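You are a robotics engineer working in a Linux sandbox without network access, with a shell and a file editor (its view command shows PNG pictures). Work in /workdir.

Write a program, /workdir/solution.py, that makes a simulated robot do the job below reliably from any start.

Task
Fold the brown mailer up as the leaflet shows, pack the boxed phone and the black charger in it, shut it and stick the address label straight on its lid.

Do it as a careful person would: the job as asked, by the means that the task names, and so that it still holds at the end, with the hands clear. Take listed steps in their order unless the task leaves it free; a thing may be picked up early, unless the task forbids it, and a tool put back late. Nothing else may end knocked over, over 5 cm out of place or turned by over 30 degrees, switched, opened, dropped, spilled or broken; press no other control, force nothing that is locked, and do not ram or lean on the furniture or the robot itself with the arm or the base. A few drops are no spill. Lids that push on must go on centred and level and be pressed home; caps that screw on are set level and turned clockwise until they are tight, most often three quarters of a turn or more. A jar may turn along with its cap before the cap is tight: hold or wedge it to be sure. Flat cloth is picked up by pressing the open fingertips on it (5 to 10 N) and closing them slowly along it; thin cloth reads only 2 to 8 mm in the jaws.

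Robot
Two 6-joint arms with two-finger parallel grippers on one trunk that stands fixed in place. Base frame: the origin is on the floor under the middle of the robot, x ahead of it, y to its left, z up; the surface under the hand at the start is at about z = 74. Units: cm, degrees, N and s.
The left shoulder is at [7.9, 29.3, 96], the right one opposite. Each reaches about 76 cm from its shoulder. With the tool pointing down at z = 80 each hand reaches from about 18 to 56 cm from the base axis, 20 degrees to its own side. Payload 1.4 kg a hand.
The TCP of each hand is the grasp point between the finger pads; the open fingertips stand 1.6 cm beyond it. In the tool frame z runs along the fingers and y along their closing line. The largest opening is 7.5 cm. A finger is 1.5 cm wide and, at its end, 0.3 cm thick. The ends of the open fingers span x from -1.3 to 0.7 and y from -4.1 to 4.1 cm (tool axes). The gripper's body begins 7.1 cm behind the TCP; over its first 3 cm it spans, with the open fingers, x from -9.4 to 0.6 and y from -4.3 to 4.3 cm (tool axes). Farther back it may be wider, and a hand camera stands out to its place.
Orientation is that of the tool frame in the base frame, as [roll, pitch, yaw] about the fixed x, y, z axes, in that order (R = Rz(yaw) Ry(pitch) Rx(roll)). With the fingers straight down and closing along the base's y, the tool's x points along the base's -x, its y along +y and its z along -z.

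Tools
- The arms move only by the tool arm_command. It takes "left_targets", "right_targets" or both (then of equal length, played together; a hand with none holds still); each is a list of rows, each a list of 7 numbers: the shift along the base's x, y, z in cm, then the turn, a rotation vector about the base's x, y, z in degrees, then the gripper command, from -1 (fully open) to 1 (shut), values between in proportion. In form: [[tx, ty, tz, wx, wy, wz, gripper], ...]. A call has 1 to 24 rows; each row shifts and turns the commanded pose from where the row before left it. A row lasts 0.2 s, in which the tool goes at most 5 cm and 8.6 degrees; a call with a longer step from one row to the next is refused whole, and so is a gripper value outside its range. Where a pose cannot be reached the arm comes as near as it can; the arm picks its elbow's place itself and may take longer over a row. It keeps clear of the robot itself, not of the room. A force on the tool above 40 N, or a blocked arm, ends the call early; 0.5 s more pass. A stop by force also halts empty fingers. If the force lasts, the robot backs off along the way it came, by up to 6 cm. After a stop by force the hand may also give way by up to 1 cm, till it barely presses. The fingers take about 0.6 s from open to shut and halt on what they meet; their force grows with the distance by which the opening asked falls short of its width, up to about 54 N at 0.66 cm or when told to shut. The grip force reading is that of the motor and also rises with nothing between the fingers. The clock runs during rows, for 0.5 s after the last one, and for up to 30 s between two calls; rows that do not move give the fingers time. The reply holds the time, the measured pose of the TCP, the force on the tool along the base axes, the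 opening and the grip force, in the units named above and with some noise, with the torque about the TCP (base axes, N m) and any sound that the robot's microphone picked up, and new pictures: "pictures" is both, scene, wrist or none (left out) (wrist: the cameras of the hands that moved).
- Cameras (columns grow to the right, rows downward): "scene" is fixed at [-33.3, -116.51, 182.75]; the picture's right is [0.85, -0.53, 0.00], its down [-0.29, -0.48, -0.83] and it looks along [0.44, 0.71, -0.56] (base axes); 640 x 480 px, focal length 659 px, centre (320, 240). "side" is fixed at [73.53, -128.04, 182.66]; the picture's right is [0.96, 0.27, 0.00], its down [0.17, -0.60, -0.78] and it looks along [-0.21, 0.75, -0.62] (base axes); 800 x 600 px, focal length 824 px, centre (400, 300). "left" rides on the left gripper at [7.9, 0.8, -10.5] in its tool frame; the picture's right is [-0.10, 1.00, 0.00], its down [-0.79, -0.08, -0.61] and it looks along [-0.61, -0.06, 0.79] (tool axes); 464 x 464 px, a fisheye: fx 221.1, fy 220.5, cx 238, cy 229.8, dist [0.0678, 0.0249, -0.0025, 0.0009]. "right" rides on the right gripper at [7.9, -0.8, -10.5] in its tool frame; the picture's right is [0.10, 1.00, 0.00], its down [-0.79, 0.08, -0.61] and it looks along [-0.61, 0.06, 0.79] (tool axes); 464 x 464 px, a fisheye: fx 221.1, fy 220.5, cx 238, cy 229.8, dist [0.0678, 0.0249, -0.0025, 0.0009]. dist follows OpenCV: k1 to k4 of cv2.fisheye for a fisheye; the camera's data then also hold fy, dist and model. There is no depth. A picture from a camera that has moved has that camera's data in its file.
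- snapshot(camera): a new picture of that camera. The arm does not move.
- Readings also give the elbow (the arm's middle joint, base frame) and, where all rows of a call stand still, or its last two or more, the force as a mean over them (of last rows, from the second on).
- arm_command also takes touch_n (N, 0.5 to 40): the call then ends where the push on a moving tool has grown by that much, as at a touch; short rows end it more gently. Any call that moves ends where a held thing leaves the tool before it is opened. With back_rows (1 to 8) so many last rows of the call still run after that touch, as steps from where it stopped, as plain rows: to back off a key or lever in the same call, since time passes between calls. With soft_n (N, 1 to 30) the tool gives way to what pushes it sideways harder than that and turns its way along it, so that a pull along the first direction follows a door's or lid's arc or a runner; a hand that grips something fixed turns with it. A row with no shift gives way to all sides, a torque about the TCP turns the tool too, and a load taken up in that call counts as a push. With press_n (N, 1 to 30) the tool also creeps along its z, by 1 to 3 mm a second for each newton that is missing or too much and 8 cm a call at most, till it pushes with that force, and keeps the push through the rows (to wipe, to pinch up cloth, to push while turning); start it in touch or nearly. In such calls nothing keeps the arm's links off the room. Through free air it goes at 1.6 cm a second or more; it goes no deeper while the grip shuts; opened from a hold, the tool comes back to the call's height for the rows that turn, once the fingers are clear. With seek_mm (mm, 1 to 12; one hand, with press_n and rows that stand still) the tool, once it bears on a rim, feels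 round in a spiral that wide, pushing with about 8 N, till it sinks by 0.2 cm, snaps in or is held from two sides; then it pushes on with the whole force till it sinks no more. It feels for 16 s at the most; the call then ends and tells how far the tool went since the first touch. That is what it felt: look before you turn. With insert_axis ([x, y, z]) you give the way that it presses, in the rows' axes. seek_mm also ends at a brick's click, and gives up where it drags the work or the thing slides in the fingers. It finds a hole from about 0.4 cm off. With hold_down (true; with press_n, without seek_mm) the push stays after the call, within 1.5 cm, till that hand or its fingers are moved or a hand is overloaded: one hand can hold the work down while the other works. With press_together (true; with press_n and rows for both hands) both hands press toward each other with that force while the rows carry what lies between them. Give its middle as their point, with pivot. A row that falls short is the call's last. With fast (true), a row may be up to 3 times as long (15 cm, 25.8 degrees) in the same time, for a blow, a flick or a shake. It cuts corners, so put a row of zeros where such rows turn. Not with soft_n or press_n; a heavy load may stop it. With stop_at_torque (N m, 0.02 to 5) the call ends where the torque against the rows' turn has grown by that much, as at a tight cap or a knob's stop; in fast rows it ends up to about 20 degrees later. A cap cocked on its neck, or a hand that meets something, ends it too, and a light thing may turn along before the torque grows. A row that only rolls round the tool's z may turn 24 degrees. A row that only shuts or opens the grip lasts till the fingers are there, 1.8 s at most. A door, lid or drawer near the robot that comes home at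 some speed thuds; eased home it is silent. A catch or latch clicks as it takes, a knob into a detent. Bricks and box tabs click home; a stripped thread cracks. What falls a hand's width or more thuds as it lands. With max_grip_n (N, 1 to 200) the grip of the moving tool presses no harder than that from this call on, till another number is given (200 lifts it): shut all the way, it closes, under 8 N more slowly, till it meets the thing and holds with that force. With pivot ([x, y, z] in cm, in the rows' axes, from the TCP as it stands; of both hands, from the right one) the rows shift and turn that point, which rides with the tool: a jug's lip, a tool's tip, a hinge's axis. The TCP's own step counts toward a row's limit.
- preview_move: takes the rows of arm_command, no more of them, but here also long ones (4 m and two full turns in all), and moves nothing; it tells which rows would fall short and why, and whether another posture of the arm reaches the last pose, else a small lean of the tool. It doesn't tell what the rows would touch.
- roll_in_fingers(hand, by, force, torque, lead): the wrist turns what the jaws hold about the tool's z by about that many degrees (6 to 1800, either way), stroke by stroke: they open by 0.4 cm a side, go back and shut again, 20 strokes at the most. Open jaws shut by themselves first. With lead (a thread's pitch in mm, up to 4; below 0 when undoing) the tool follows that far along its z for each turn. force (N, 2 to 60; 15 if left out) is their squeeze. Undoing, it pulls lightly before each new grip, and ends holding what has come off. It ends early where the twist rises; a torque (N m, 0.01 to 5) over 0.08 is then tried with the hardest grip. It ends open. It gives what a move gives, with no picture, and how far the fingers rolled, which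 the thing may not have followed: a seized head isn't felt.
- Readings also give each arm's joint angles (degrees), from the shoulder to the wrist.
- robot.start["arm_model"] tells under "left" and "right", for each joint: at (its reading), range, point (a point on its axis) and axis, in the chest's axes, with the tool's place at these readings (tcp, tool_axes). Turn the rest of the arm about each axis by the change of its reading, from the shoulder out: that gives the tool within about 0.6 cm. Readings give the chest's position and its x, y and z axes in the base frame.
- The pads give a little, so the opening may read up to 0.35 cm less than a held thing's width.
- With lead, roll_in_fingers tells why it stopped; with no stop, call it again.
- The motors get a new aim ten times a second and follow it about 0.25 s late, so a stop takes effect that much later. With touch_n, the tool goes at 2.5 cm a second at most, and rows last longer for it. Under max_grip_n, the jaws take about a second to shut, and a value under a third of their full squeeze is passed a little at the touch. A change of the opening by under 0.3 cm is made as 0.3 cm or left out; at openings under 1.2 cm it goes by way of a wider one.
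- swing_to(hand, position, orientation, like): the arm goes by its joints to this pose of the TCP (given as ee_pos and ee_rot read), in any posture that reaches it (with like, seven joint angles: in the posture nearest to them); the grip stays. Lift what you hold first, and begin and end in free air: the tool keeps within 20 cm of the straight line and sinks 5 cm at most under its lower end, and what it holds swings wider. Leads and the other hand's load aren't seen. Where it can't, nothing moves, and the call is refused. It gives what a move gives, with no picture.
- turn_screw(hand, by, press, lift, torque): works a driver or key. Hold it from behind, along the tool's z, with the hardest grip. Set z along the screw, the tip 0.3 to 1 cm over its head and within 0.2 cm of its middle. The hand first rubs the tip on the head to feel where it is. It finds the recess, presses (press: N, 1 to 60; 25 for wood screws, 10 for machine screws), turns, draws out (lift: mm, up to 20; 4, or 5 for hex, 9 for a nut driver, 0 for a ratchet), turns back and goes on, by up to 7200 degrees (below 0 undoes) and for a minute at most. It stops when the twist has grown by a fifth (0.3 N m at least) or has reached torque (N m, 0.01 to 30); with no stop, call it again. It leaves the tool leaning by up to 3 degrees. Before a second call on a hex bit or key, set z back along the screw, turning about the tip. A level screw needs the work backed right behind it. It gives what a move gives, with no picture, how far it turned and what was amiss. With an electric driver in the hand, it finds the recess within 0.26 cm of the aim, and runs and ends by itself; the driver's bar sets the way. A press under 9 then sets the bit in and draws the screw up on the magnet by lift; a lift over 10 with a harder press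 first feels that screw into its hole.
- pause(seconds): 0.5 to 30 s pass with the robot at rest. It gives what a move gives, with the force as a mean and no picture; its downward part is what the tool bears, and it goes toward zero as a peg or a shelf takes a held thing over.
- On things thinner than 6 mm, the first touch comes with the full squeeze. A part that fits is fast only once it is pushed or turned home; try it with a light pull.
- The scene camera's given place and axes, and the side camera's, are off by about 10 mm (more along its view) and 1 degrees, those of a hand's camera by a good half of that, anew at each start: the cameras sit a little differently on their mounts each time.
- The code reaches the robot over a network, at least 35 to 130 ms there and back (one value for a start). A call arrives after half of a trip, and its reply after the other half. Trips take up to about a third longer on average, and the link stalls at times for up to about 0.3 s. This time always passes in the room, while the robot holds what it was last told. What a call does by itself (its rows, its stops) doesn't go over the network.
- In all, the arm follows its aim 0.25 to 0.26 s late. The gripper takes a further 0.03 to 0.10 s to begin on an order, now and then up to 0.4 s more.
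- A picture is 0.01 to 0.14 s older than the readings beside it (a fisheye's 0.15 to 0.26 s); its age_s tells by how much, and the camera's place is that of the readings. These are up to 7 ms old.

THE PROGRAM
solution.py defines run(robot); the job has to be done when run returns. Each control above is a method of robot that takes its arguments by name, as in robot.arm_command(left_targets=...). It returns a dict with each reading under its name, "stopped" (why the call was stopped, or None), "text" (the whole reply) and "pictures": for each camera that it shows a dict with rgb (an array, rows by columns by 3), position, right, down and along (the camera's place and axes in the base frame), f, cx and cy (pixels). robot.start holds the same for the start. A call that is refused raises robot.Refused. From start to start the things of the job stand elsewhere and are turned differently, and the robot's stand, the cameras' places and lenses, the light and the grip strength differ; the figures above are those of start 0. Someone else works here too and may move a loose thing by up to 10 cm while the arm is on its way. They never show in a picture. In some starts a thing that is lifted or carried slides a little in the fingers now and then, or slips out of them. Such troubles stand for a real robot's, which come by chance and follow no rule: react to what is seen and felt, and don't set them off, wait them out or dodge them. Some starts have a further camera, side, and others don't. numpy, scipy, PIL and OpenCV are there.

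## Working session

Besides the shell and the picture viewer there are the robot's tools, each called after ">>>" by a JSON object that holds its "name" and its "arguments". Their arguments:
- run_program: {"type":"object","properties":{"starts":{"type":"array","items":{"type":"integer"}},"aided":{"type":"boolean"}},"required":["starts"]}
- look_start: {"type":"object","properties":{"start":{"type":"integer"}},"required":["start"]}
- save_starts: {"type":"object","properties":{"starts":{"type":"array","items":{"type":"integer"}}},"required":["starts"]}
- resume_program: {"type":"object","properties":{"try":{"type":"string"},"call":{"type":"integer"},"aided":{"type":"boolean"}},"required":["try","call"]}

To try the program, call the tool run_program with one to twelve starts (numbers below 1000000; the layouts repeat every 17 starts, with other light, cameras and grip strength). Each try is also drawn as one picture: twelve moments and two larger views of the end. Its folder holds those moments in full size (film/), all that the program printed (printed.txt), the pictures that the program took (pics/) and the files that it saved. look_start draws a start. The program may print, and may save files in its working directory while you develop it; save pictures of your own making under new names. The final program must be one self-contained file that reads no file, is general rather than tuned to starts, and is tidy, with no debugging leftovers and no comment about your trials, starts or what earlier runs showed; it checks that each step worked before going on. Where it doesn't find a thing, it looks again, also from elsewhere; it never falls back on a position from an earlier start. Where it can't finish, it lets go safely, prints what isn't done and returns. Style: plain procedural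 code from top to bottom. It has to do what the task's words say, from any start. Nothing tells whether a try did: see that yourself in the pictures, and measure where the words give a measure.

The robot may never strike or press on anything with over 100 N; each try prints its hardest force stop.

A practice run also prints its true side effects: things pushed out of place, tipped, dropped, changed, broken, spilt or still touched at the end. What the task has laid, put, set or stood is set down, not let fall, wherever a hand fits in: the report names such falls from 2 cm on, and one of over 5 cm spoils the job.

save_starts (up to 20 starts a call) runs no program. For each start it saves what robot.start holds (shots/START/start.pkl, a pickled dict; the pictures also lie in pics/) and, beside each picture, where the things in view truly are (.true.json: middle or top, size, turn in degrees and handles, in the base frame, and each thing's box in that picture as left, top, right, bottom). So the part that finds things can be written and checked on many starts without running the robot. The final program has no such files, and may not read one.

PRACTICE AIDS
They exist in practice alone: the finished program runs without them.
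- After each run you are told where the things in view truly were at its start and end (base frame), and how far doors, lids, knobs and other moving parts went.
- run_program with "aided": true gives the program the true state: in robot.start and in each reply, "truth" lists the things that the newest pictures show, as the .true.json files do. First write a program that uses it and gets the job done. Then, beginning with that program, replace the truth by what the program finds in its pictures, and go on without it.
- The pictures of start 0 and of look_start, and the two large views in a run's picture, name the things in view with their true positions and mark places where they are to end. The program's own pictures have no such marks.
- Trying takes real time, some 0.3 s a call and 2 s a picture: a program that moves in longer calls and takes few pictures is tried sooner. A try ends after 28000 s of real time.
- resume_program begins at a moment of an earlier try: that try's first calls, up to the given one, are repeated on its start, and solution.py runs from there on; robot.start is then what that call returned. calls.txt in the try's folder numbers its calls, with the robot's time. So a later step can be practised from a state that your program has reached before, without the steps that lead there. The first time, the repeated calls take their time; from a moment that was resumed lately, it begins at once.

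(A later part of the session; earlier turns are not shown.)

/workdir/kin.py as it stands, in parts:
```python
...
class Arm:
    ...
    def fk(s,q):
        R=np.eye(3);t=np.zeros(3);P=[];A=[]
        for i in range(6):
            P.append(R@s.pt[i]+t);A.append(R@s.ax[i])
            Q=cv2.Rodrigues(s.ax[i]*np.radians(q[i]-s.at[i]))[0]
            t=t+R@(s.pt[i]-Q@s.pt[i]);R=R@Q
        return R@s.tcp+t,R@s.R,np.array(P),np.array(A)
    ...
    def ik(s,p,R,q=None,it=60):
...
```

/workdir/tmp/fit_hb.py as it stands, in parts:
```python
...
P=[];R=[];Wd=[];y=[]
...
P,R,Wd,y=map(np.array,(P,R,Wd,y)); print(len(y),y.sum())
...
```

```bash
cd /workdir; cat >> tmp/fit_hb.py <<'E'
from kin import *
a=Arm(pickle.load(open('shots/0/start.pkl','rb'))['arm_model']['left'])
for i in np.argsort(-c)[:40:2]:
    q,e=a.ik(P[i],R[i]); print(round(c[i],1),P[i],'z',R[i][:,2],'x',R[i][:,0],q.round(0),a.fk(q)[2][3:5].ravel())
print((c>1.5).sum(),a.pt)
E
python tmp/fit_hb.py
```

```text
873 873
[15.1 86. ] [[0.7, -1.3, -0.7, 1.4], [9.3, -0.0, -12.2, 2.1], [-7.8, 2.6, -8.2, 3.0], [-0.8, 2.2, -7.1, 2.9], [-3.3, 0.2, -13.3, 3.8], [-3.1, -0.1, -18.0, 3.5], [-8.1, 0.1, -12.1, 2.7], [3.0, 0.0, -13.0, 1.5], [-3.0, 0.0, -23.0, 3.5]]
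[-1.2 -0.5  0.   0.7  4.4] 0 [323 247  93 183  17   4   6]
6.7 [24.4 22.7 86.9] z [ 0.3 -0.3 -0.9] x [-0.9 -0.3 -0.2] [  4. -22. 150.  32.  74.  19.] [ 21.2  29.  110.   27.3  28.6 104.3]
5.6 [24.5 20.7 86.2] z [ 0.3 -0.5 -0.8] x [-1.  -0.  -0.3] [  3. -18. 152.  26.  62.   6.] [ 21.5  29.1 108.3  27.8  28.7 102.7]
5.2 [24.3 21.2 85.2] z [ 0.3 -0.2 -0.9] x [-0.9  0.4 -0.4] [ 24. -19. 150.  27.  88.   1.] [ 20.5  23.7 109.2  26.3  21.2 103.7]
4.9 [23.7 18.6 87. ] z [ 0.3 -0.6 -0.7] x [-0.9 -0.1 -0.3] [  3. -22. 157.  20.  54.  10.] [ 19.7  29.3 107.3  26.3  29.  102.2]
4.6 [22.2 24.6 85.5] z [-0.  -0.6 -0.8] x [-1.  -0.1  0.1] [-16.   8. 139.  48.  52. -11.] [ 29.   36.5 104.7  30.8  36.9  96.5]
4.3 [21.8 20.9 83.7] z [-0.  -0.3 -0.9] x [-1.   0.3 -0.1] [ 14.  -4. 145.  35.  71.  -3.] [ 25.7  25.1 107.2  30.   24.1 100.1]
4.1 [23.8 22.9 86.4] z [ 0.3 -0.6 -0.8] x [-0.9  0.1 -0.4] [ -6. -18. 152.  31.  54. -17.] [ 21.5  31.6 108.4  27.2  32.1 102.2]
3.7 [21.  21.  86.1] z [ 0.1 -0.5 -0.9] x [-1.  -0.3  0.1] [ -0. -10. 149.  39.  61.  17.] [ 24.   30.1 107.6  28.3  30.2 100.5]
3.5 [21.8 18.7 85.5] z [ 0.4 -0.1 -0.9] x [-0.5  0.8 -0.3] [ 48. -18. 150.  30. 103.  -7.] [ 16.7  18.1 109.2  20.7  13.6 103.3]
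3.3 [21.2 23.9 81. ] z [ 0.1 -0.5 -0.8] x [-1.  -0.1  0. ] [-10.   4. 152.  27.  58.  -3.] [ 25.   33.3 102.4  28.5  33.9  94.8]
3.2 [21.  21.9 82.4] z [-0.1 -0.6 -0.8] x [-0.9 -0.2  0.2] [ -7.  11. 145.  35.  55.   6.] [ 28.2  32.6 102.   30.6  32.9  94. ]
3.0 [20.3 21.6 86.5] z [ 0.2 -0.2 -1. ] x [-1.  -0.2 -0.1] [ 15. -26. 152.  40.  81.  28.] [ 19.5  26.5 110.3  24.9  25.  104.1]
2.6 [19.9 25.2 79.1] z [-0.1 -0.2 -1. ] x [-1.   0.1  0.1] [  5.   6. 149.  29.  78.   1.] [ 26.4  28.2 102.4  29.7  27.9  94.7]
2.4 [20.1 23.3 86.5] z [ 0.1 -0.4 -0.9] x [-0.9 -0.4  0.1] [ -6. -16. 150.  44.  66.  22.] [ 22.3  31.8 108.6  26.5  32.3 101.4]
2.2 [24.8 23.  84.7] z [ 0.4 -0.6 -0.7] x [ 0.4  0.8 -0.5] [  0. -47. 175.  19.  51. -94.] [ 11.8  30.  103.8  19.1  30.   99.8]
2.0 [19.3 18.3 83.7] z [ 0.   0.1 -1. ] x [0.5 0.9 0.1] [ 58.   0. 141.  45.  94. -59.] [ 17.8  11.4 107.   19.4   8.8  99.2]
1.8 [19.6 18.4 87.5] z [ 0.1 -0.3 -0.9] x [-0.6  0.7 -0.3] [ 32. -20. 145.  42.  76. -16.] [ 20.   21.4 111.7  24.7  18.5 105.3]
1.7 [19. 19. 82.] z [-0.2 -0.7 -0.7] x [-1.  -0.   0.3] [ -1.  15. 147.  32.  48.   0.] [28.  30.4 99.9 30.  30.4 91.8]
1.6 [20.2 19.1 85.9] z [ 0.6 -0.3 -0.7] x [-0.2  0.8 -0.5] [ 61. -53. 170.  23. 111. -17.] [  8.6  25.3 106.   12.5  18.6 102.8]
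1.5 [22.7 17.9 81. ] z [ 0.3 -0.5 -0.8] x [-0.9 -0.3 -0.1] [  9. -10. 167.  -2.  64.  32.] [ 18.5  28.1 101.9  25.1  27.1  96.9]
39 [[  6.   30.   91.9]
 [  7.9  29.3  96. ]
 [ 16.6  25.9 120.7]
 [ 40.1  16.8 119.6]
 [ 43.8  15.4 112.2]
 [ 40.   16.8 108.7]]
```

```bash
cd /workdir; ls; cat dev.py; cat lib.py
```

```text
__pycache__
dev.py
dry.py
kin.py
lib.py
pics
resume_from
runs
shots
solution.py
start0
steps.py
tmp
import sys,os,pickle,glob,re
sys.path.insert(0,'/workdir')
from kin import *
np.set_printoptions(precision=2,suppress=True,linewidth=200)
A=lambda *a: np.array(a,float)
H=('left','right')
class S: pass
s=S()
def init(robot):
    s.robot=robot; s.r=robot.start; s.log={}; s.truth={}
    t=robot.start['time']
    if t>0:
        src=open('/workdir/resume_from').read().strip()
        s.log=pickle.load(open(glob.glob(f'/workdir/runs/{src}*/state.pkl')[0],'rb'))
        k=min(s.log,key=lambda x:abs(x-t)); s.v=pickle.loads(s.log[k]); s.log={a:b for a,b in s.log.items() if a<=k}
        print('resumed',t,k)
    else:
        st=robot.start
        s.v={'cmd':{h:[A(*st[h+'_ee_pos']),eul(st[h+'_ee_rot']),-1.] for h in H},'model':st['arm_model'],'n':0}
    s.arm={h:Arm(s.v['model'][h]) for h in H}
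    take(robot.start,0)
def take(r,n=1):
    s.r=r; s.v['n']+=n
    s.v.setdefault('truth',{})
    for t in r.get('truth') or []: s.v['truth'][t['name'].replace('brown mailer ','')]=t
    if 'time' in r:
        s.last=r; save()
    return r
def save():
    s.log[s.last['time']]=pickle.dumps(s.v); pickle.dump(s.log,open('state.pkl','wb'))
def meas(h): return A(*s.last[h+'_ee_pos']),eul(s.last[h+'_ee_rot'])
def cmd(h): return s.v['cmd'][h]
def mailer():
    t=s.v['truth']['brown mailer']; Q=Rz(t['yaw']+90); return A(*t['centre'][:2],74.0)+Q[:,0]*5.42*(np.cos(np.radians(t['tilt']))-1),Q
def angles():
    ab=lambda n:''.join(w[0] for w in n.replace('brown mailer ','').split())
    out={}
    for t in s.r.get('truth') or []:
        if 'now' in t: out[ab(t['name'])]=round(t['now'])
        elif t['name']=='brown mailer': out['M']=(*t['centre'],t['yaw'],t['tilt'])
    return ' '.join(f'{k}={v}' for k,v in sorted(out.items()))
def path(h,way,v,w):
    p,R,g=cmd(h); out=[]
    for q in way:
        p1,R1=A(*q[0]),q[1]; g1=q[2] if len(q)>2 else g
        d=logR(R1@R.T); n=int(max(1,np.ceil(np.linalg.norm(p1-p)/v-1e-6),np.ceil(np.linalg.norm(d)/w-1e-6)))
        out+=[(p+(p1-p)*i/n,rv(d*i/n)@R,g1) for i in range(1,n+1)]
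        p,R,g=p1,R1,g1
    return out
def move(left=None,right=None,v=3.,w=7.,hold=0,say=None,**k):
    P={h:path(h,x if isinstance(x,list) else [x],v,w) for h,x in (('left',left),('right',right)) if x is not None}
    n=max(len(x) for x in P.values())+hold
    for h in P: P[h]+= [P[h][-1]]*(n-len(P[h]))
    pic=k.pop('pictures',None)
    for i in range(0,n,24):
        a={}
        for h in P:
            p,R,g=cmd(h); rows=[]
            for p1,R1,g1 in P[h][i:i+24]:
                rows.append([*map(float,p1-p),*map(float,logR(R1@R.T)),float(g1)]); p,R,g=p1,R1,g1
            a[h+'_targets']=rows; s.v['cmd'][h]=[p,R,g]
        if pic and i+24>=n: a['pictures']=pic
        r=take(s.robot.arm_command(**a,**k))
        odd={x:r[x] for x in r if not re.match(r'(left|right)_(ee_|contact_f|torque|gripper_w|grip_f|joint a|elbow|mean f)|(left|right) joints allow|stops so|time|chest|stopped|text|pictures|truth',x)}
        for x in odd: print('ODD',x[:24],str(odd[x])[:110])
        if any('out of reach' in x for x in odd): raise RuntimeError('short')
        if r['stopped']:
            print('STOP',r['stopped'])
            for h in P: s.v['cmd'][h][:2]=meas(h)
            save(); break
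    if say is not None:
        for h in P: report(h,say)
    return r
def report(h,say=''):
    r=s.last; p,R=meas(h)
    print(f"#{s.v['n']} {say} {h[0]} lag",p-cmd(h)[0],logR(R@cmd(h)[1].T).round(0),'F',A(*r[h+'_contact_force']).round(0),'w',r[h+'_gripper_width'],r.get('sound',''))
def grip(h,g,n=3,**k):
    p,R,_=cmd(h); return move(**{h:(p,R,g)},hold=n-1,**k)
def snap(c,say=''):
    r=take(s.robot.snapshot(camera=c)); print(f"#{s.v['n']} {say} [{c}]",angles()); return r['pictures'][c]
def G(width): return 1-2*width/7.5
def tool(z,x):
    z=A(*z);z/=np.linalg.norm(z);x=A(*x);x-=z*(x@z);x/=np.linalg.norm(x); return np.array([x,np.cross(z,x),z]).T
def at(P,R,pt=(0,0,1.6)): return A(*P)-R@A(*pt)
from dev import *
SG={'left':1,'right':-1}; OT={'left':'right','right':'left'}
UP=A(0,0,1); K=A(70,70,80,13,11,11)
def frame(): return s.v['M']
def setM(M=None): s.v['M']=M or mailer(); s.v['dz']={}; save()
def look(say='',cam='side'):
    snap(cam,say); setM()
def qof(h): return np.array(s.last[h+'_joint angles'])[[0,1,3,4,5,6]]
def T(h,P,z,x=(-1,0,0),w=0,f=None,F=None,m=None):
    """fingertip point P (mailer frame, left-hand form), tool direction z, camera side x, opening w, finger toward f, force F"""
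    o,Q=frame(); Q=Q*A(1,SG[h] if m is None else m,1)
    R=tool(Q@A(*z),Q@A(*x)); y=0
    if f is not None: y=np.sign(R[:,1]@(Q@A(*f)))*w/2
    r=R@A(0,y,1.6); p=o+Q@A(*P)-r+UP*s.v.setdefault('dz',{}).get(h,0)
    q,e=s.arm[h].ik(p,R,qof(h))
    if e>.2: print('!! unreachable',h,A(*P),round(e,1),q.round(0))
    if F is not None:
        F=Q@A(*F); J=s.arm[h].jac(q); d=J@((J.T@np.r_[F,np.cross(r,F)])/100/K)
        p=p+d[:3]; R=rv(np.degrees(d[3:]))@R
    return p,R,G(w)
def Z(fwd=0,inw=0):
    return np.tan(np.radians(fwd)),-np.tan(np.radians(inw)),-1
def go(h,x,**k): return move(**{h:x},**k)
def up(h,d=6,**k):
    p,R=meas(h); return go(h,(p+UP*d,R,cmd(h)[2]),v=4,**k)
def hover(t,d): return (t[0]+UP*d,)+tuple(t[1:])
def tip(h,f=None,m=None):
    p,R=meas(h); o,Q=frame(); Q=Q*A(1,SG[h] if m is None else m,1); y=0
    if f is not None: y=np.sign(R[:,1]@(Q@A(*f)))*s.last[h+'_gripper_width']/2
    return Q.T@(p+R@A(0,y,1.6)-o-UP*s.v.setdefault('dz',{}).get(h,0))
def cs(a): return np.cos(np.radians(a)),np.sin(np.radians(a))
def drag(goal):
    look('drag'); o,Q=frame(); y0=logR(Q)[2]; P=(-1,13,0.3); z=Z(12,0)
    move(**{h:hover(T(h,P,z),3) for h in H},v=5,w=8,hold=1)
    move(**{h:T(h,P,z,F=(0,0,-6)) for h in H},v=1,hold=1)
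    way={h:[] for h in H}
    for k in np.linspace(0,1,5)[1:]:
        setM((o+(goal-o)*k,Rz(y0*(1-k))))
        for h in H: way[h].append(T(h,P,z,F=(0,0,-6)))
    move(**way,v=2,hold=1)
    for it in range(3):
        e={h:(T(h,P,z)[0]-meas(h)[0])*A(1,1,0) for h in H}; print(e)
        if max(np.linalg.norm(x) for x in e.values())<.4: break
        move(**{h:(cmd(h)[0]+e[h],)+tuple(cmd(h)[1:]) for h in H},v=1,hold=1)
    move(**{h:[T(h,P,z,F=(0,0,-6)),hover(T(h,P,z),4)] for h in H},v=2)
    look('after')
def land(h,t,above=3):
    go(h,hover(t,above),v=5,w=8,hold=1); free=None
    for d in (.9,.4,-.1,-.5,-.9,-1.3,-1.7):
        go(h,hover(t,d),v=.8); lag=meas(h)[0][2]-cmd(h)[0][2]
        if free is None: free=min(lag,.6)
        if lag>free+.3: break
    e=meas(h)[0]-t[0]; s.v['dz'][h]=s.v['dz'].get(h,0)+e[2]; save()
    print(f"#{s.v['n']} land",h[0],'d',d,'free',round(free,2),'err',e,'F',s.last[h+'_contact_force'])
def hold(h,P,z,N=12,x=(-1,0,0),m=None):
    land(h,T(h,P,z,x,m=m)); go(h,T(h,P,z,x,F=(0,0,-N),m=m),v=1,hold=1,say='hold')
O=(0,1,0); I=(0,-1,0); FR=(-1,0,0); BK=(1,0,0)
def park(*hs):
    way={}
    for h in hs or H:
        p,R=meas(h); t=T(h,(-2,20,16),Z(10,15),w=7.5)
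        way[h]=[(A(p[0],p[1],max(p[2],88)),R,cmd(h)[2]),t]
    move(**way,v=5,w=8.5)
def preview(**way):
    n=max(map(len,way.values())); a={}
    for h in way:
        p,R,g=cmd(h); rows=[]
        for p1,R1,g1 in way[h]+[way[h][-1]]*(n-len(way[h])):
            rows.append([*map(float,p1-p),*map(float,logR(R1@R.T)),float(g1)]); p,R=p1,R1
        a[h+'_targets']=rows
    r=s.robot.preview_move(**a); s.v['n']+=1
    m=re.findall(r'row (\d+): ([^;]*);',r['text'])
    return (int(m[0][0]),m[0][1][-16:]) if m else None
def track(h,way,gain=.7,cap=3.,say=None,v=1.2,**k):
    """way: list of dicts for T; one call each, with the lag fed back"""
    dp=np.zeros(3); dw=np.zeros(3)
    for a in way:
        p,R,g=T(h,**a); go(h,(p+dp,rv(dw)@R,g),v=v,**k)
        p0,R0,_=T(h,**{**a,'F':None}); pm,Rm=meas(h)
        if say: print(f"#{s.v['n']} {say}",A(*a['P']),'tip',tip(h,a.get('f')),'dp',dp.round(1),'F',A(*s.last[h+'_contact_force']).round(0),'other',tip(OT[h],m=SG[h]),s.last.get('sound',''))
        dp+=gain*(p0-pm); dw+=gain*logR(R0@Rm.T)
        dp*=min(1,cap/np.linalg.norm(dp)); dw*=min(1,3*cap/np.linalg.norm(dw))

BALLS=np.array([[x,y*k,z,r] for x,y,z,r in [[0,0,-.7,1.4],[9.3,0,-12.2,2.1],[-7.8,2.6,-8.2,3],[-.8,2.2,-7.1,2.9],[-3.3,0,-13.3,3.8],[-3.1,0,-18,3.5],[-8.1,0,-12.1,2.7]] for k in (1,-1)])
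def platform(p,R,g=1):
    q=p+BALLS[:,:3]@R.T; dx=q[:,0]-15.1; dz=q[:,2]-86
    return float((np.hypot(np.maximum(dx,0),np.maximum(dz,0))+np.minimum(np.maximum(dx,dz),0)-BALLS[:,3]).min())
```

```bash
cd /workdir; cat steps.py; cat solution.py; cat dry.py; cat tmp/v.py; cat tmp/s014.py; cat kin.py
```

```text
from lib import *
def lift_edge(h,u,v0,L,fw,amax=50,F=8):
    """friction-lift the edge of a flat panel hinged at v0, length L"""
    E=lambda r,z,a,F=None:T(h,(u,v0+r,z),Z(fw,a),w=5,f=O,F=F)
    land(h,E(L+1.4,0,15)); go(h,E(L+1.4,0,15,(0,0,-4)),v=1,hold=1)
    go(h,[E(L,0,15,(0,-2,-4)),E(L,0,15,(0,-F,-3))],v=1,hold=1); print('edge',tip(h,O))
    way=[]
    for a in np.linspace(0,amax,5)[1:]:
        c,n=cs(a); way.append(E(L*c,L*n+.7,15-a*.4,(0,-F*c,-F*n*.7)))
    go(h,way,v=5,w=8.5)
    go(h,[E(L+2,L,20),E(L+1.2,1,20)],v=3)
def front_start(h):
    hold(OT[h],(-2.5,.5,.3),Z(5,30),N=15)
    lift_edge(h,-8.6,9.53,5.07,-12); snap('side','rest')
    E=lambda r,z,a,F=None,w=5,fw=-12:T(h,(-8.6,9.53+r,z),Z(fw,a),w=w,f=O,F=F)
    way=[E(6.3,0,20,(0,0,-3)),E(4,0,20,(0,-3,-2)),E(3.3,1.0,20,(0,-2,0))]
    for a,r in ((40,3.3),(60,2.8),(75,2.4)):
        c,n=cs(a); way.append(E(r*c+.15,r*n+.15,20-a*.07,(0,-1.5*n,1.5*c),fw=-12+a*.16))
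    go(h,way,v=1.5,hold=1)
    c,n=cs(75)
    def W(a,w=0,f=None):
        Q=Ry(a); P=A(-5.42,0,.15)+Q@A(-3.6,9.53+2.2*c,2.2*n)
        return T(h,P,Q@A(*Z(0,15)),x=Q@A(-1,0,0),w=w,f=f)
    go(h,[W(0,w,O) for w in (4,3,2,1)],hold=1,max_grip_n=25); go(h,W(0),hold=4)
    go(h,[W(a) for a in (10,20,30,40)],hold=1); snap('side')
    grip(h,G(4),n=3,max_grip_n=200); up(h,7); snap('side','released')
def front_push(h,v=3.5):
    E=lambda u,z,F=None,fw=12:dict(P=(u,v,z+.3),z=Z(fw,28),x=O,w=6,f=FR,F=F)
    p,R=meas(h); go(h,[(p+A(0,3,3),R,G(6)),hover(T(h,**E(-13.8,.4)),9),T(h,**E(-13.8,.4,fw=18))],v=4,w=8,hold=1)
    track(h,[E(-12.6,.2,fw=18),E(-11.5,.3,(1,0,0),18),E(-10.7,1.3,(2,0,1),18),E(-9.5,2.6,(3,0,1),16),E(-8,3.6,(3,0,1)),E(-6.5,4.2,(4,0,0)),E(-5,4.4,(4,0,0))],say='push'); snap('side')
    go(h,[T(h,**E(-8,5)),T(h,**E(-12,5))],v=2); snap('side','rest')
def front_flat(h,v=3.5):
    g=OT[h]; up(g,3); s.v['dz'][g]=0; hold(g,(2.4,.5,.3),Z(5,30),N=15)
    E=lambda u,z,F=None,fw=12:dict(P=(u,v,z+.3),z=Z(fw,28),x=O,w=6,f=FR,F=F)
    go(h,T(h,**E(-12,2.5)),v=2)
    track(h,[E(-10,2.5),E(-8,3.6,(3,0,0)),E(-6,4.4,(4,0,0)),E(-4.2,4.4,(4,0,-1)),E(-2.6,3.6,(3,0,-3)),E(-1.4,2.2,(2,0,-5)),E(-1,.7,(0,0,-7)),E(-1,.6,(0,0,-9))],say='flat'); snap('side')
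    go(h,[T(h,**E(*a)) for a in ((-1,.9),(-2,3),(-4,5),(-7.5,6),(-9,10))],v=2); snap('side','released')
    up(g,9); park(); look('end')
def arc(h,pose,angle,a1,F=2.,step=14,Fmax=14,n=24,say='arc'):
    """push a panel round its crease; pose(a,F) gives the command, angle() the measured progress"""
    a=angle()
    for i in range(n):
        go(h,pose(min(a+step,a1),F,a),v=1.2); b=angle()
        print(f"#{s.v['n']} {say} a {b:.0f} F {F:.1f}",tip(h,s.v.get('f')),A(*s.last[h+'_contact_force']).round(0),tip(OT[h],m=SG[h]),s.last.get('sound',''))
        if b>a1-4: break
        F=float(np.clip(F+(step-(b-a))*.2,1,Fmax)); a=b
    return F
def front_flat(h,v=3.5):
    g=OT[h]; up(g,3); s.v['dz'][g]=0; hold(g,(3.2,.5,.3),Z(5,30),N=13); s.v['f']=FR
    E=lambda u,z,F=None,fw=12:T(h,(u,v,z+.3),Z(fw,28),x=O,w=6,f=FR,F=F)
    def pose(a,F,a0):
        c,n=cs(a); c0,n0=cs(a0); return E(-5.42-4.9*c,.15+4.9*n,(F*n0,0,F*c0),fw=12-max(a-90,0)*.1)
    def angle():
        t=tip(h,FR); return np.degrees(np.arctan2(t[2]-.45,-5.42-t[0]))
    go(h,[E(-12,2.5),E(-10,2.5),E(-8.5,3.6,(2,0,0))],v=2)
    arc(h,pose,angle,135); snap('side'); arc(h,pose,angle,170,F=7,n=8)
    go(h,E(-.6,.6,(0,0,-11),4),v=1,hold=1); snap('side','flat')
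    go(h,[E(*a) for a in ((-1,.9),(-2,3),(-4,5),(-7.5,6),(-9,10))],v=2); snap('side','released')
    up(g,9); park(); look('end')
def backpose(h,a,lean,F=None,w=0,hh=3.4,l=2.6,inw=0):
    c,n=cs(a); return T(h,(5.42+hh*c-l*n,9.53,.15+hh*n+l*c),Z(lean,inw),w=w,F=F)
def back_set(h,l0=1,l1=55):
    go(h,hover(backpose(h,0,l0+8,w=4),6),v=5,w=8); go(h,backpose(h,0,l0,w=4),hold=1)
    grip(h,1,n=5,max_grip_n=30,say='grip')
    go(h,[backpose(h,a,l0+a,(0,0,-3)) for a in np.linspace(0,l1-l0,9)],hold=2,say='up'); snap('side')
    a=(l1-l0)*.35; go(h,[backpose(h,b,l0+b,(0,0,-1)) for b in np.linspace(l1-l0,a,5)],hold=1)
    grip(h,G(4),n=3,max_grip_n=200); up(h,8); look('released')
def front_chord(h,v=3.5):
    g=OT[h]; hold(g,(8,-.5,.3),Z(8,24),N=13); snap('side','tipped')
    E=lambda u,z,F=None,fw=15:dict(P=(u,v,z+.3),z=Z(fw,28),x=O,w=6,f=FR,F=F)
    go(h,[hover(T(h,**E(-13.8,1)),12),T(h,**E(-13.8,1))],v=4,w=8,hold=1)
    for a in (E(-11.5,1),E(-10.7,2.5),E(-9.6,5),E(-8.5,4.6,(3,0,-1),8),E(-7,3.8,(3,0,-2),0),E(-5.5,3.5,(4,0,-2),0)):
        go(h,T(h,**a),v=1); print(tip(h,FR),s.last[h+'_contact_force']); snap('side')
    go(h,[T(h,**E(-8,5)),T(h,**E(-12,7))],v=2); snap('side','rest')
def front_over(h,v=3.5):
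    g=OT[h]; s.v['f']=None
    E=lambda u,z,F=None,fw=20:T(h,(u,v,z+.3),Z(fw,28),x=(-.1,1,0),F=F)
    go(h,[hover(E(-12.8,1.3,fw=3),12),E(-12.8,1.3,fw=3)],v=4,w=8); go(h,E(-10,1.5),v=1.5,hold=1); snap('side','under')
    t=lambda F=None:T(g,(2.6,.5,.3),Z(5,28),F=F)
    go(g,[hover(t(),12),hover(t(),2.5)],v=4,w=8,hold=1); go(g,[t(),t((0,0,-15))],v=.8,hold=1); snap('side','pressed')
    def pose(a,F,a0):
        c,n=cs(a); c0,n0=cs(a0); return E(-5.42-4.7*c-.4*n,.15+4.7*n-.4*c,(F*n0,0,F*c0),fw=20-max(a-45,0)*.15)
    def angle():
        t=tip(h); return np.degrees(np.arctan2(t[2]-.45,-5.42-t[0]))+5
    arc(h,pose,angle,90); snap('side'); arc(h,pose,angle,135,F=3); snap('side'); arc(h,pose,angle,170,F=5,n=6)
    go(h,E(-.8,.6,(0,0,-11),2),v=1,hold=1); snap('side','flat')
    go(h,[E(*a,fw=8) for a in ((-1,.9),(-2,3),(-4,5),(-7.5,6),(-9,10))],v=2); snap('side','released')
    up(g,9); park(); look('end')
import sys; sys.path.insert(0,'/workdir')
from steps import *
def run(robot):
    init(robot); setM(); park('right')
    front_over('left')
# dry run: python dry.py RUN CALL  (fake robot that follows commands; prints reach / collision warnings only)
import sys,os,pickle,glob,io,contextlib,runpy
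sys.path.insert(0,'/workdir'); os.makedirs('/tmp/dry',exist_ok=True); os.chdir('/tmp/dry')
from lib import *
import dev
X=np.array([[0,.3,1,.7],[-1,.7,-2,1.3],[-3,1,-5,2],[7.9,0,-10.5,2.5],[-7.5,2.5,-8.5,2],[-1,2.5,-8.5,2],[-3,0,-13,3.5],[-3,0,-18,3.5],[-8,0,-12,2.5],[3,0,-13,1.5],[-3,0,-23,3.5]],float)
C=np.vstack([X[:,:3],X[:,:3]*[1,-1,1]]); RR=np.r_[X[:,3],X[:,3]]
np.set_printoptions(legacy='1.25')
def balls(p,R,g):
    c=C.copy(); w=(1-g)*3.75/2; c[:3,1]+=w; c[len(X):len(X)+3,1]-=w; return p+c@R.T
class Fake:
    def __init__(f):
        if len(sys.argv)>2:
            log=pickle.load(open(glob.glob(f'/workdir/runs/{sys.argv[1]}*/state.pkl')[0],'rb'))
            t=max(k for k in log if pickle.loads(log[k])['n']<=int(sys.argv[2])); v=pickle.loads(log[t]); open('/workdir/resume_from','w').write(sys.argv[1])
            f.st={h:list(v['cmd'][h]) for h in H}; model=v['model']; f.t=t; tr=[]
        else:
            n=sys.argv[1]; st=pickle.load(open(f'/workdir/shots/{n}/start.pkl','rb')); model=st['arm_model']; f.t=0
            f.st={h:[A(*st[h+'_ee_pos']),eul(st[h+'_ee_rot']),-1.] for h in H}
            import json; tr=[x for p in glob.glob(f'/workdir/shots/{n}/pics/*.true.json') for v in json.load(open(p)).values() if isinstance(v,list) for x in v]
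        f.arm={h:Arm(model[h]) for h in H}; f.q={h:f.arm[h].ik(*f.st[h][:2])[0] for h in H}
        f.start=f.reply(0); f.start.update(arm_model=model,truth=tr)
    def reply(f,dt=1):
        f.t+=dt; r={'time':f.t,'stopped':None,'text':'','pictures':{c:{} for c in ('side','scene','left','right')}}
        for h in H:
            p,R,g=f.st[h]; r.update({h+'_ee_pos':p,h+'_ee_rot':Rot.from_matrix(R).as_euler('xyz',degrees=True),h+'_contact_force':[0,0,0],h+'_mean force':[0,0,0],h+'_torque':[0,0,0],h+'_gripper_width':(1-g)*3.75,h+'_joint angles':np.insert(f.q[h],2,0)})
        return r
    def snapshot(f,camera): return f.reply()
    def arm_command(f,**k):
        warn={}; n=max(len(k.get(h+'_targets',[])) for h in H)
        for i in range(n):
            for h in H:
                if h+'_targets' not in k: continue
                r=k[h+'_targets'][i]; p,R,g=f.st[h]; f.st[h]=[p+r[:3],rv(r[3:6])@R,r[6]]
                q,e=f.arm[h].ik(*f.st[h][:2],f.q[h]); f.q[h]=q if e<.2 else f.q[h]; b=balls(*f.st[h])
                if e>.2: warn[h+' reach']=(i,float(round(e,1)),q.round(0))
                c=platform(*f.st[h])
                if c<.7 and c<warn.get(h+' body',(0,9))[1]: warn[h+' body']=(i,round(c,1))
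                lo=(b[:,2]-RR)[np.arange(len(b))%len(X)>2].min()-74
                if lo<.3: warn[h+' low']=(i,round(lo,1))
            d=np.linalg.norm(balls(*f.st['left'])[:,None]-balls(*f.st['right'])[None],axis=-1)-RR[:,None]-RR
            if d.min()<.6 and d.min()<warn.get('hands',(0,9))[1]: warn['hands']=(i,round(d.min(),1),np.array(np.unravel_index(d.argmin(),d.shape))%len(X))
        if warn:
            import traceback; fr=[x for x in traceback.extract_stack() if x.filename.endswith(('steps.py','solution.py'))][-1]
            print(fr.name,fr.lineno,warn,file=sys.stderr)
        return f.reply()
import lib
def land(h,t,above=3): go(h,hover(t,above),v=5,w=8); go(h,t)
lib.land=land
with contextlib.redirect_stdout(io.StringIO()): runpy.run_path('/workdir/solution.py')['run'](Fake())
print('dry ok')
# usage: v.py run cam cols scale [from to] [crop x0 y0 x1 y1]
import glob,cv2,sys,os
sys.path.insert(0,'/workdir/tmp')
from mont import mont
a=sys.argv
d=glob.glob(f'/workdir/runs/{a[1]}*')[0]
fs=sorted((f for c in a[2].split(',') for f in glob.glob(f'{d}/pics/*{c}.png')),key=lambda f:int(os.path.basename(f).split('_')[0]))
fs=[f for f in fs if not os.path.basename(f).startswith('000')]
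if len(a)>6: fs=fs[int(a[5]):int(a[6])]
ims=[]
for f in fs:
    i=cv2.imread(f)
    if i.shape[0]==464: i=i[::-1,::-1].copy()
    if len(a)>7: x0,y0,x1,y1=map(int,a[7:11]); i=i[y0:y1,x0:x1]
    ims.append(i)
print(len(fs)); mont(ims,'/workdir/tmp/a.png',int(a[3]),float(a[4]),[os.path.basename(f)[:-4] for f in fs])
import sys; sys.path.insert(0,'/workdir')
from lib import *
O=(0,1,0); I=(0,-1,0)
def ear(h,F,amax):
    hold(OT[h],(8,6,.3),Z(15,10))
    E=lambda r,z,a,F=None,w=5:T(h,(7.8,9.53+r,z),Z(12,a),w=w,f=O,F=F)
    go(h,hover(E(6.3,0,15),3),v=5,w=8,hold=1); go(h,E(6.3,0,15,(0,0,-4)),v=1,hold=1,say='down')
    go(h,E(5.07,0,15,(0,-F,-3)),v=1,hold=1,say='push'); print(tip(h,O))
    way=[]
    for a in np.linspace(0,amax,5)[1:]:
        c,n=cs(a); way.append(E(5.07*c,5.07*n+.7,15-a*.4,(0,-F*c,-F*n*.7)))
    go(h,way,v=5,w=8.5,say='lift'); print(tip(h,O)); snap('side','lifted')
    go(h,[E(7,5,25),E(6.3,1,25)],v=3); snap('side','rest')
    way=[E(6.3,0,25,(0,0,-3)),E(4,0,25,(0,-3,-2)),E(3.3,1.2,25,(0,-2,0))]
    for a in range(40,161,20):
        c,n=cs(a); way.append(E(3.6*c,3.6*n+.3,25-a*.06,(0,-1.5*n,1.5*c)))
    way.append(E(-3.6,.6,15,(0,0,-8)))
    go(h,way,v=1.5,hold=1,say='over'); print(tip(h,O)); snap('side','flat')
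    go(h,[E(-1,6,15),E(2,9,15)]); up(OT[h],8); look('done')
def run(robot):
    init(robot)
    drag(A(36,4,74))
    ear('left',8,45)
    ear('right',8,60)
import numpy as np, cv2
from scipy.spatial.transform import Rotation as Rot
def rv(w): return Rot.from_rotvec(np.asarray(w,float),degrees=True).as_matrix()
def Rx(a): return rv([a,0,0])
def Ry(a): return rv([0,a,0])
def Rz(a): return rv([0,0,a])
def logR(R): return Rot.from_matrix(R).as_rotvec(degrees=True)
def eul(e): return Rot.from_euler('xyz',e,degrees=True).as_matrix()
DOWN=np.diag([-1.,1,-1])
class Arm:
    def __init__(s,m,chest=(0,0,96)):
        k=[0,1,3,4,5,6]
        s.at=np.array(m['at'])[k]; s.rng=np.array(m['range'])[k]; s.pt=np.array(m['point'])[k]+chest
        s.ax=np.array(m['axis'])[k]; s.ax/=np.linalg.norm(s.ax,axis=1)[:,None]
        s.tcp=np.array(m['tcp'])+chest; s.R=Rot.from_matrix(np.array(m['tool_axes']).T).as_matrix()
    def fk(s,q):
        R=np.eye(3);t=np.zeros(3);P=[];A=[]
        for i in range(6):
            P.append(R@s.pt[i]+t);A.append(R@s.ax[i])
            Q=cv2.Rodrigues(s.ax[i]*np.radians(q[i]-s.at[i]))[0]
            t=t+R@(s.pt[i]-Q@s.pt[i]);R=R@Q
        return R@s.tcp+t,R@s.R,np.array(P),np.array(A)
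    def jac(s,q):
        p,R,P,A=s.fk(q); return np.vstack([np.cross(A,p-P).T,A.T])
    def ik(s,p,R,q=None,it=60):
        q=np.array(s.at if q is None else q,float)
        for _ in range(it):
            p0,R0,P,A=s.fk(q)
            e=np.r_[p-p0,15*cv2.Rodrigues(R@R0.T)[0].ravel()]
            if np.linalg.norm(e)<0.01: break
            J=np.vstack([np.cross(A,p0-P).T,15*A.T])
            d=np.degrees(np.linalg.solve(J.T@J+0.5*np.eye(6),J.T@e))
            q=np.clip(q+d*min(1,20/np.abs(d).max()),s.rng[:,0],s.rng[:,1])
        return q,np.linalg.norm(e)
    def margin(s,q): return np.minimum(q-s.rng[:,0],s.rng[:,1]-q).min()
def camR(c): return np.array([c['right'],c['down'],c['along']],float)
def project(c,P):
    X=(np.asarray(P,float)-c['position'])@camR(c).T
    if 'dist' in c:
        r=np.hypot(X[...,0],X[...,1])+1e-9; t=np.arctan2(r,X[...,2]); k=c['dist']
        s=t*(1+k[0]*t**2+k[1]*t**4+k[2]*t**6+k[3]*t**8)/r
        return np.stack([c['cx']+c['f']*s*X[...,0],c['cy']+c['fy']*s*X[...,1]],-1)
    return np.stack([c['cx']+c['f']*X[...,0]/X[...,2],c['cy']+c['f']*X[...,1]/X[...,2]],-1)
def rays(c,uv):
    uv=np.asarray(uv,float); x=(uv[...,0]-c['cx'])/c['f']; y=(uv[...,1]-c['cy'])/c.get('fy',c['f'])
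    if 'dist' in c:
        d=np.hypot(x,y)+1e-9; t=d.copy(); k=c['dist']
        for _ in range(12): t=d/(1+k[0]*t**2+k[1]*t**4+k[2]*t**6+k[3]*t**8)
        X=np.stack([np.sin(t)*x/d,np.sin(t)*y/d,np.cos(t)],-1)
    else:
        X=np.stack([x,y,np.ones_like(x)],-1); X/=np.linalg.norm(X,axis=-1,keepdims=True)
    return X@camR(c)
def onplane(c,uv,z):
    r=rays(c,uv); return c['position']+r*((z-c['position'][2])/r[...,2])[...,None]
def loadcam(png):
    import json
    c=json.load(open(png[:-4]+'.json')); c={k:(np.array(v) if isinstance(v,list) else v) for k,v in c.items()}
    c['rgb']=cv2.imread(png)[...,::-1].copy(); return c
def ortho(c,o,ex,ey,xr,yr,ppc):
    xs=np.arange(xr[0],xr[1],1/ppc); ys=np.arange(yr[0],yr[1],1/ppc)
    P=np.asarray(o)+xs[None,:,None]*np.asarray(ex)+ys[:,None,None]*np.asarray(ey)
    uv=project(c,P).astype(np.float32)
    return cv2.remap(c['rgb'],uv[...,0],uv[...,1],cv2.INTER_CUBIC)
```

```bash
cd /workdir; python dry.py 034 46; ls start0/pics; ls pics
```

```text
dry ok
000_left.json
000_left.png
000_right.json
000_right.png
000_scene.json
000_scene.png
000_side.json
000_side.png
```

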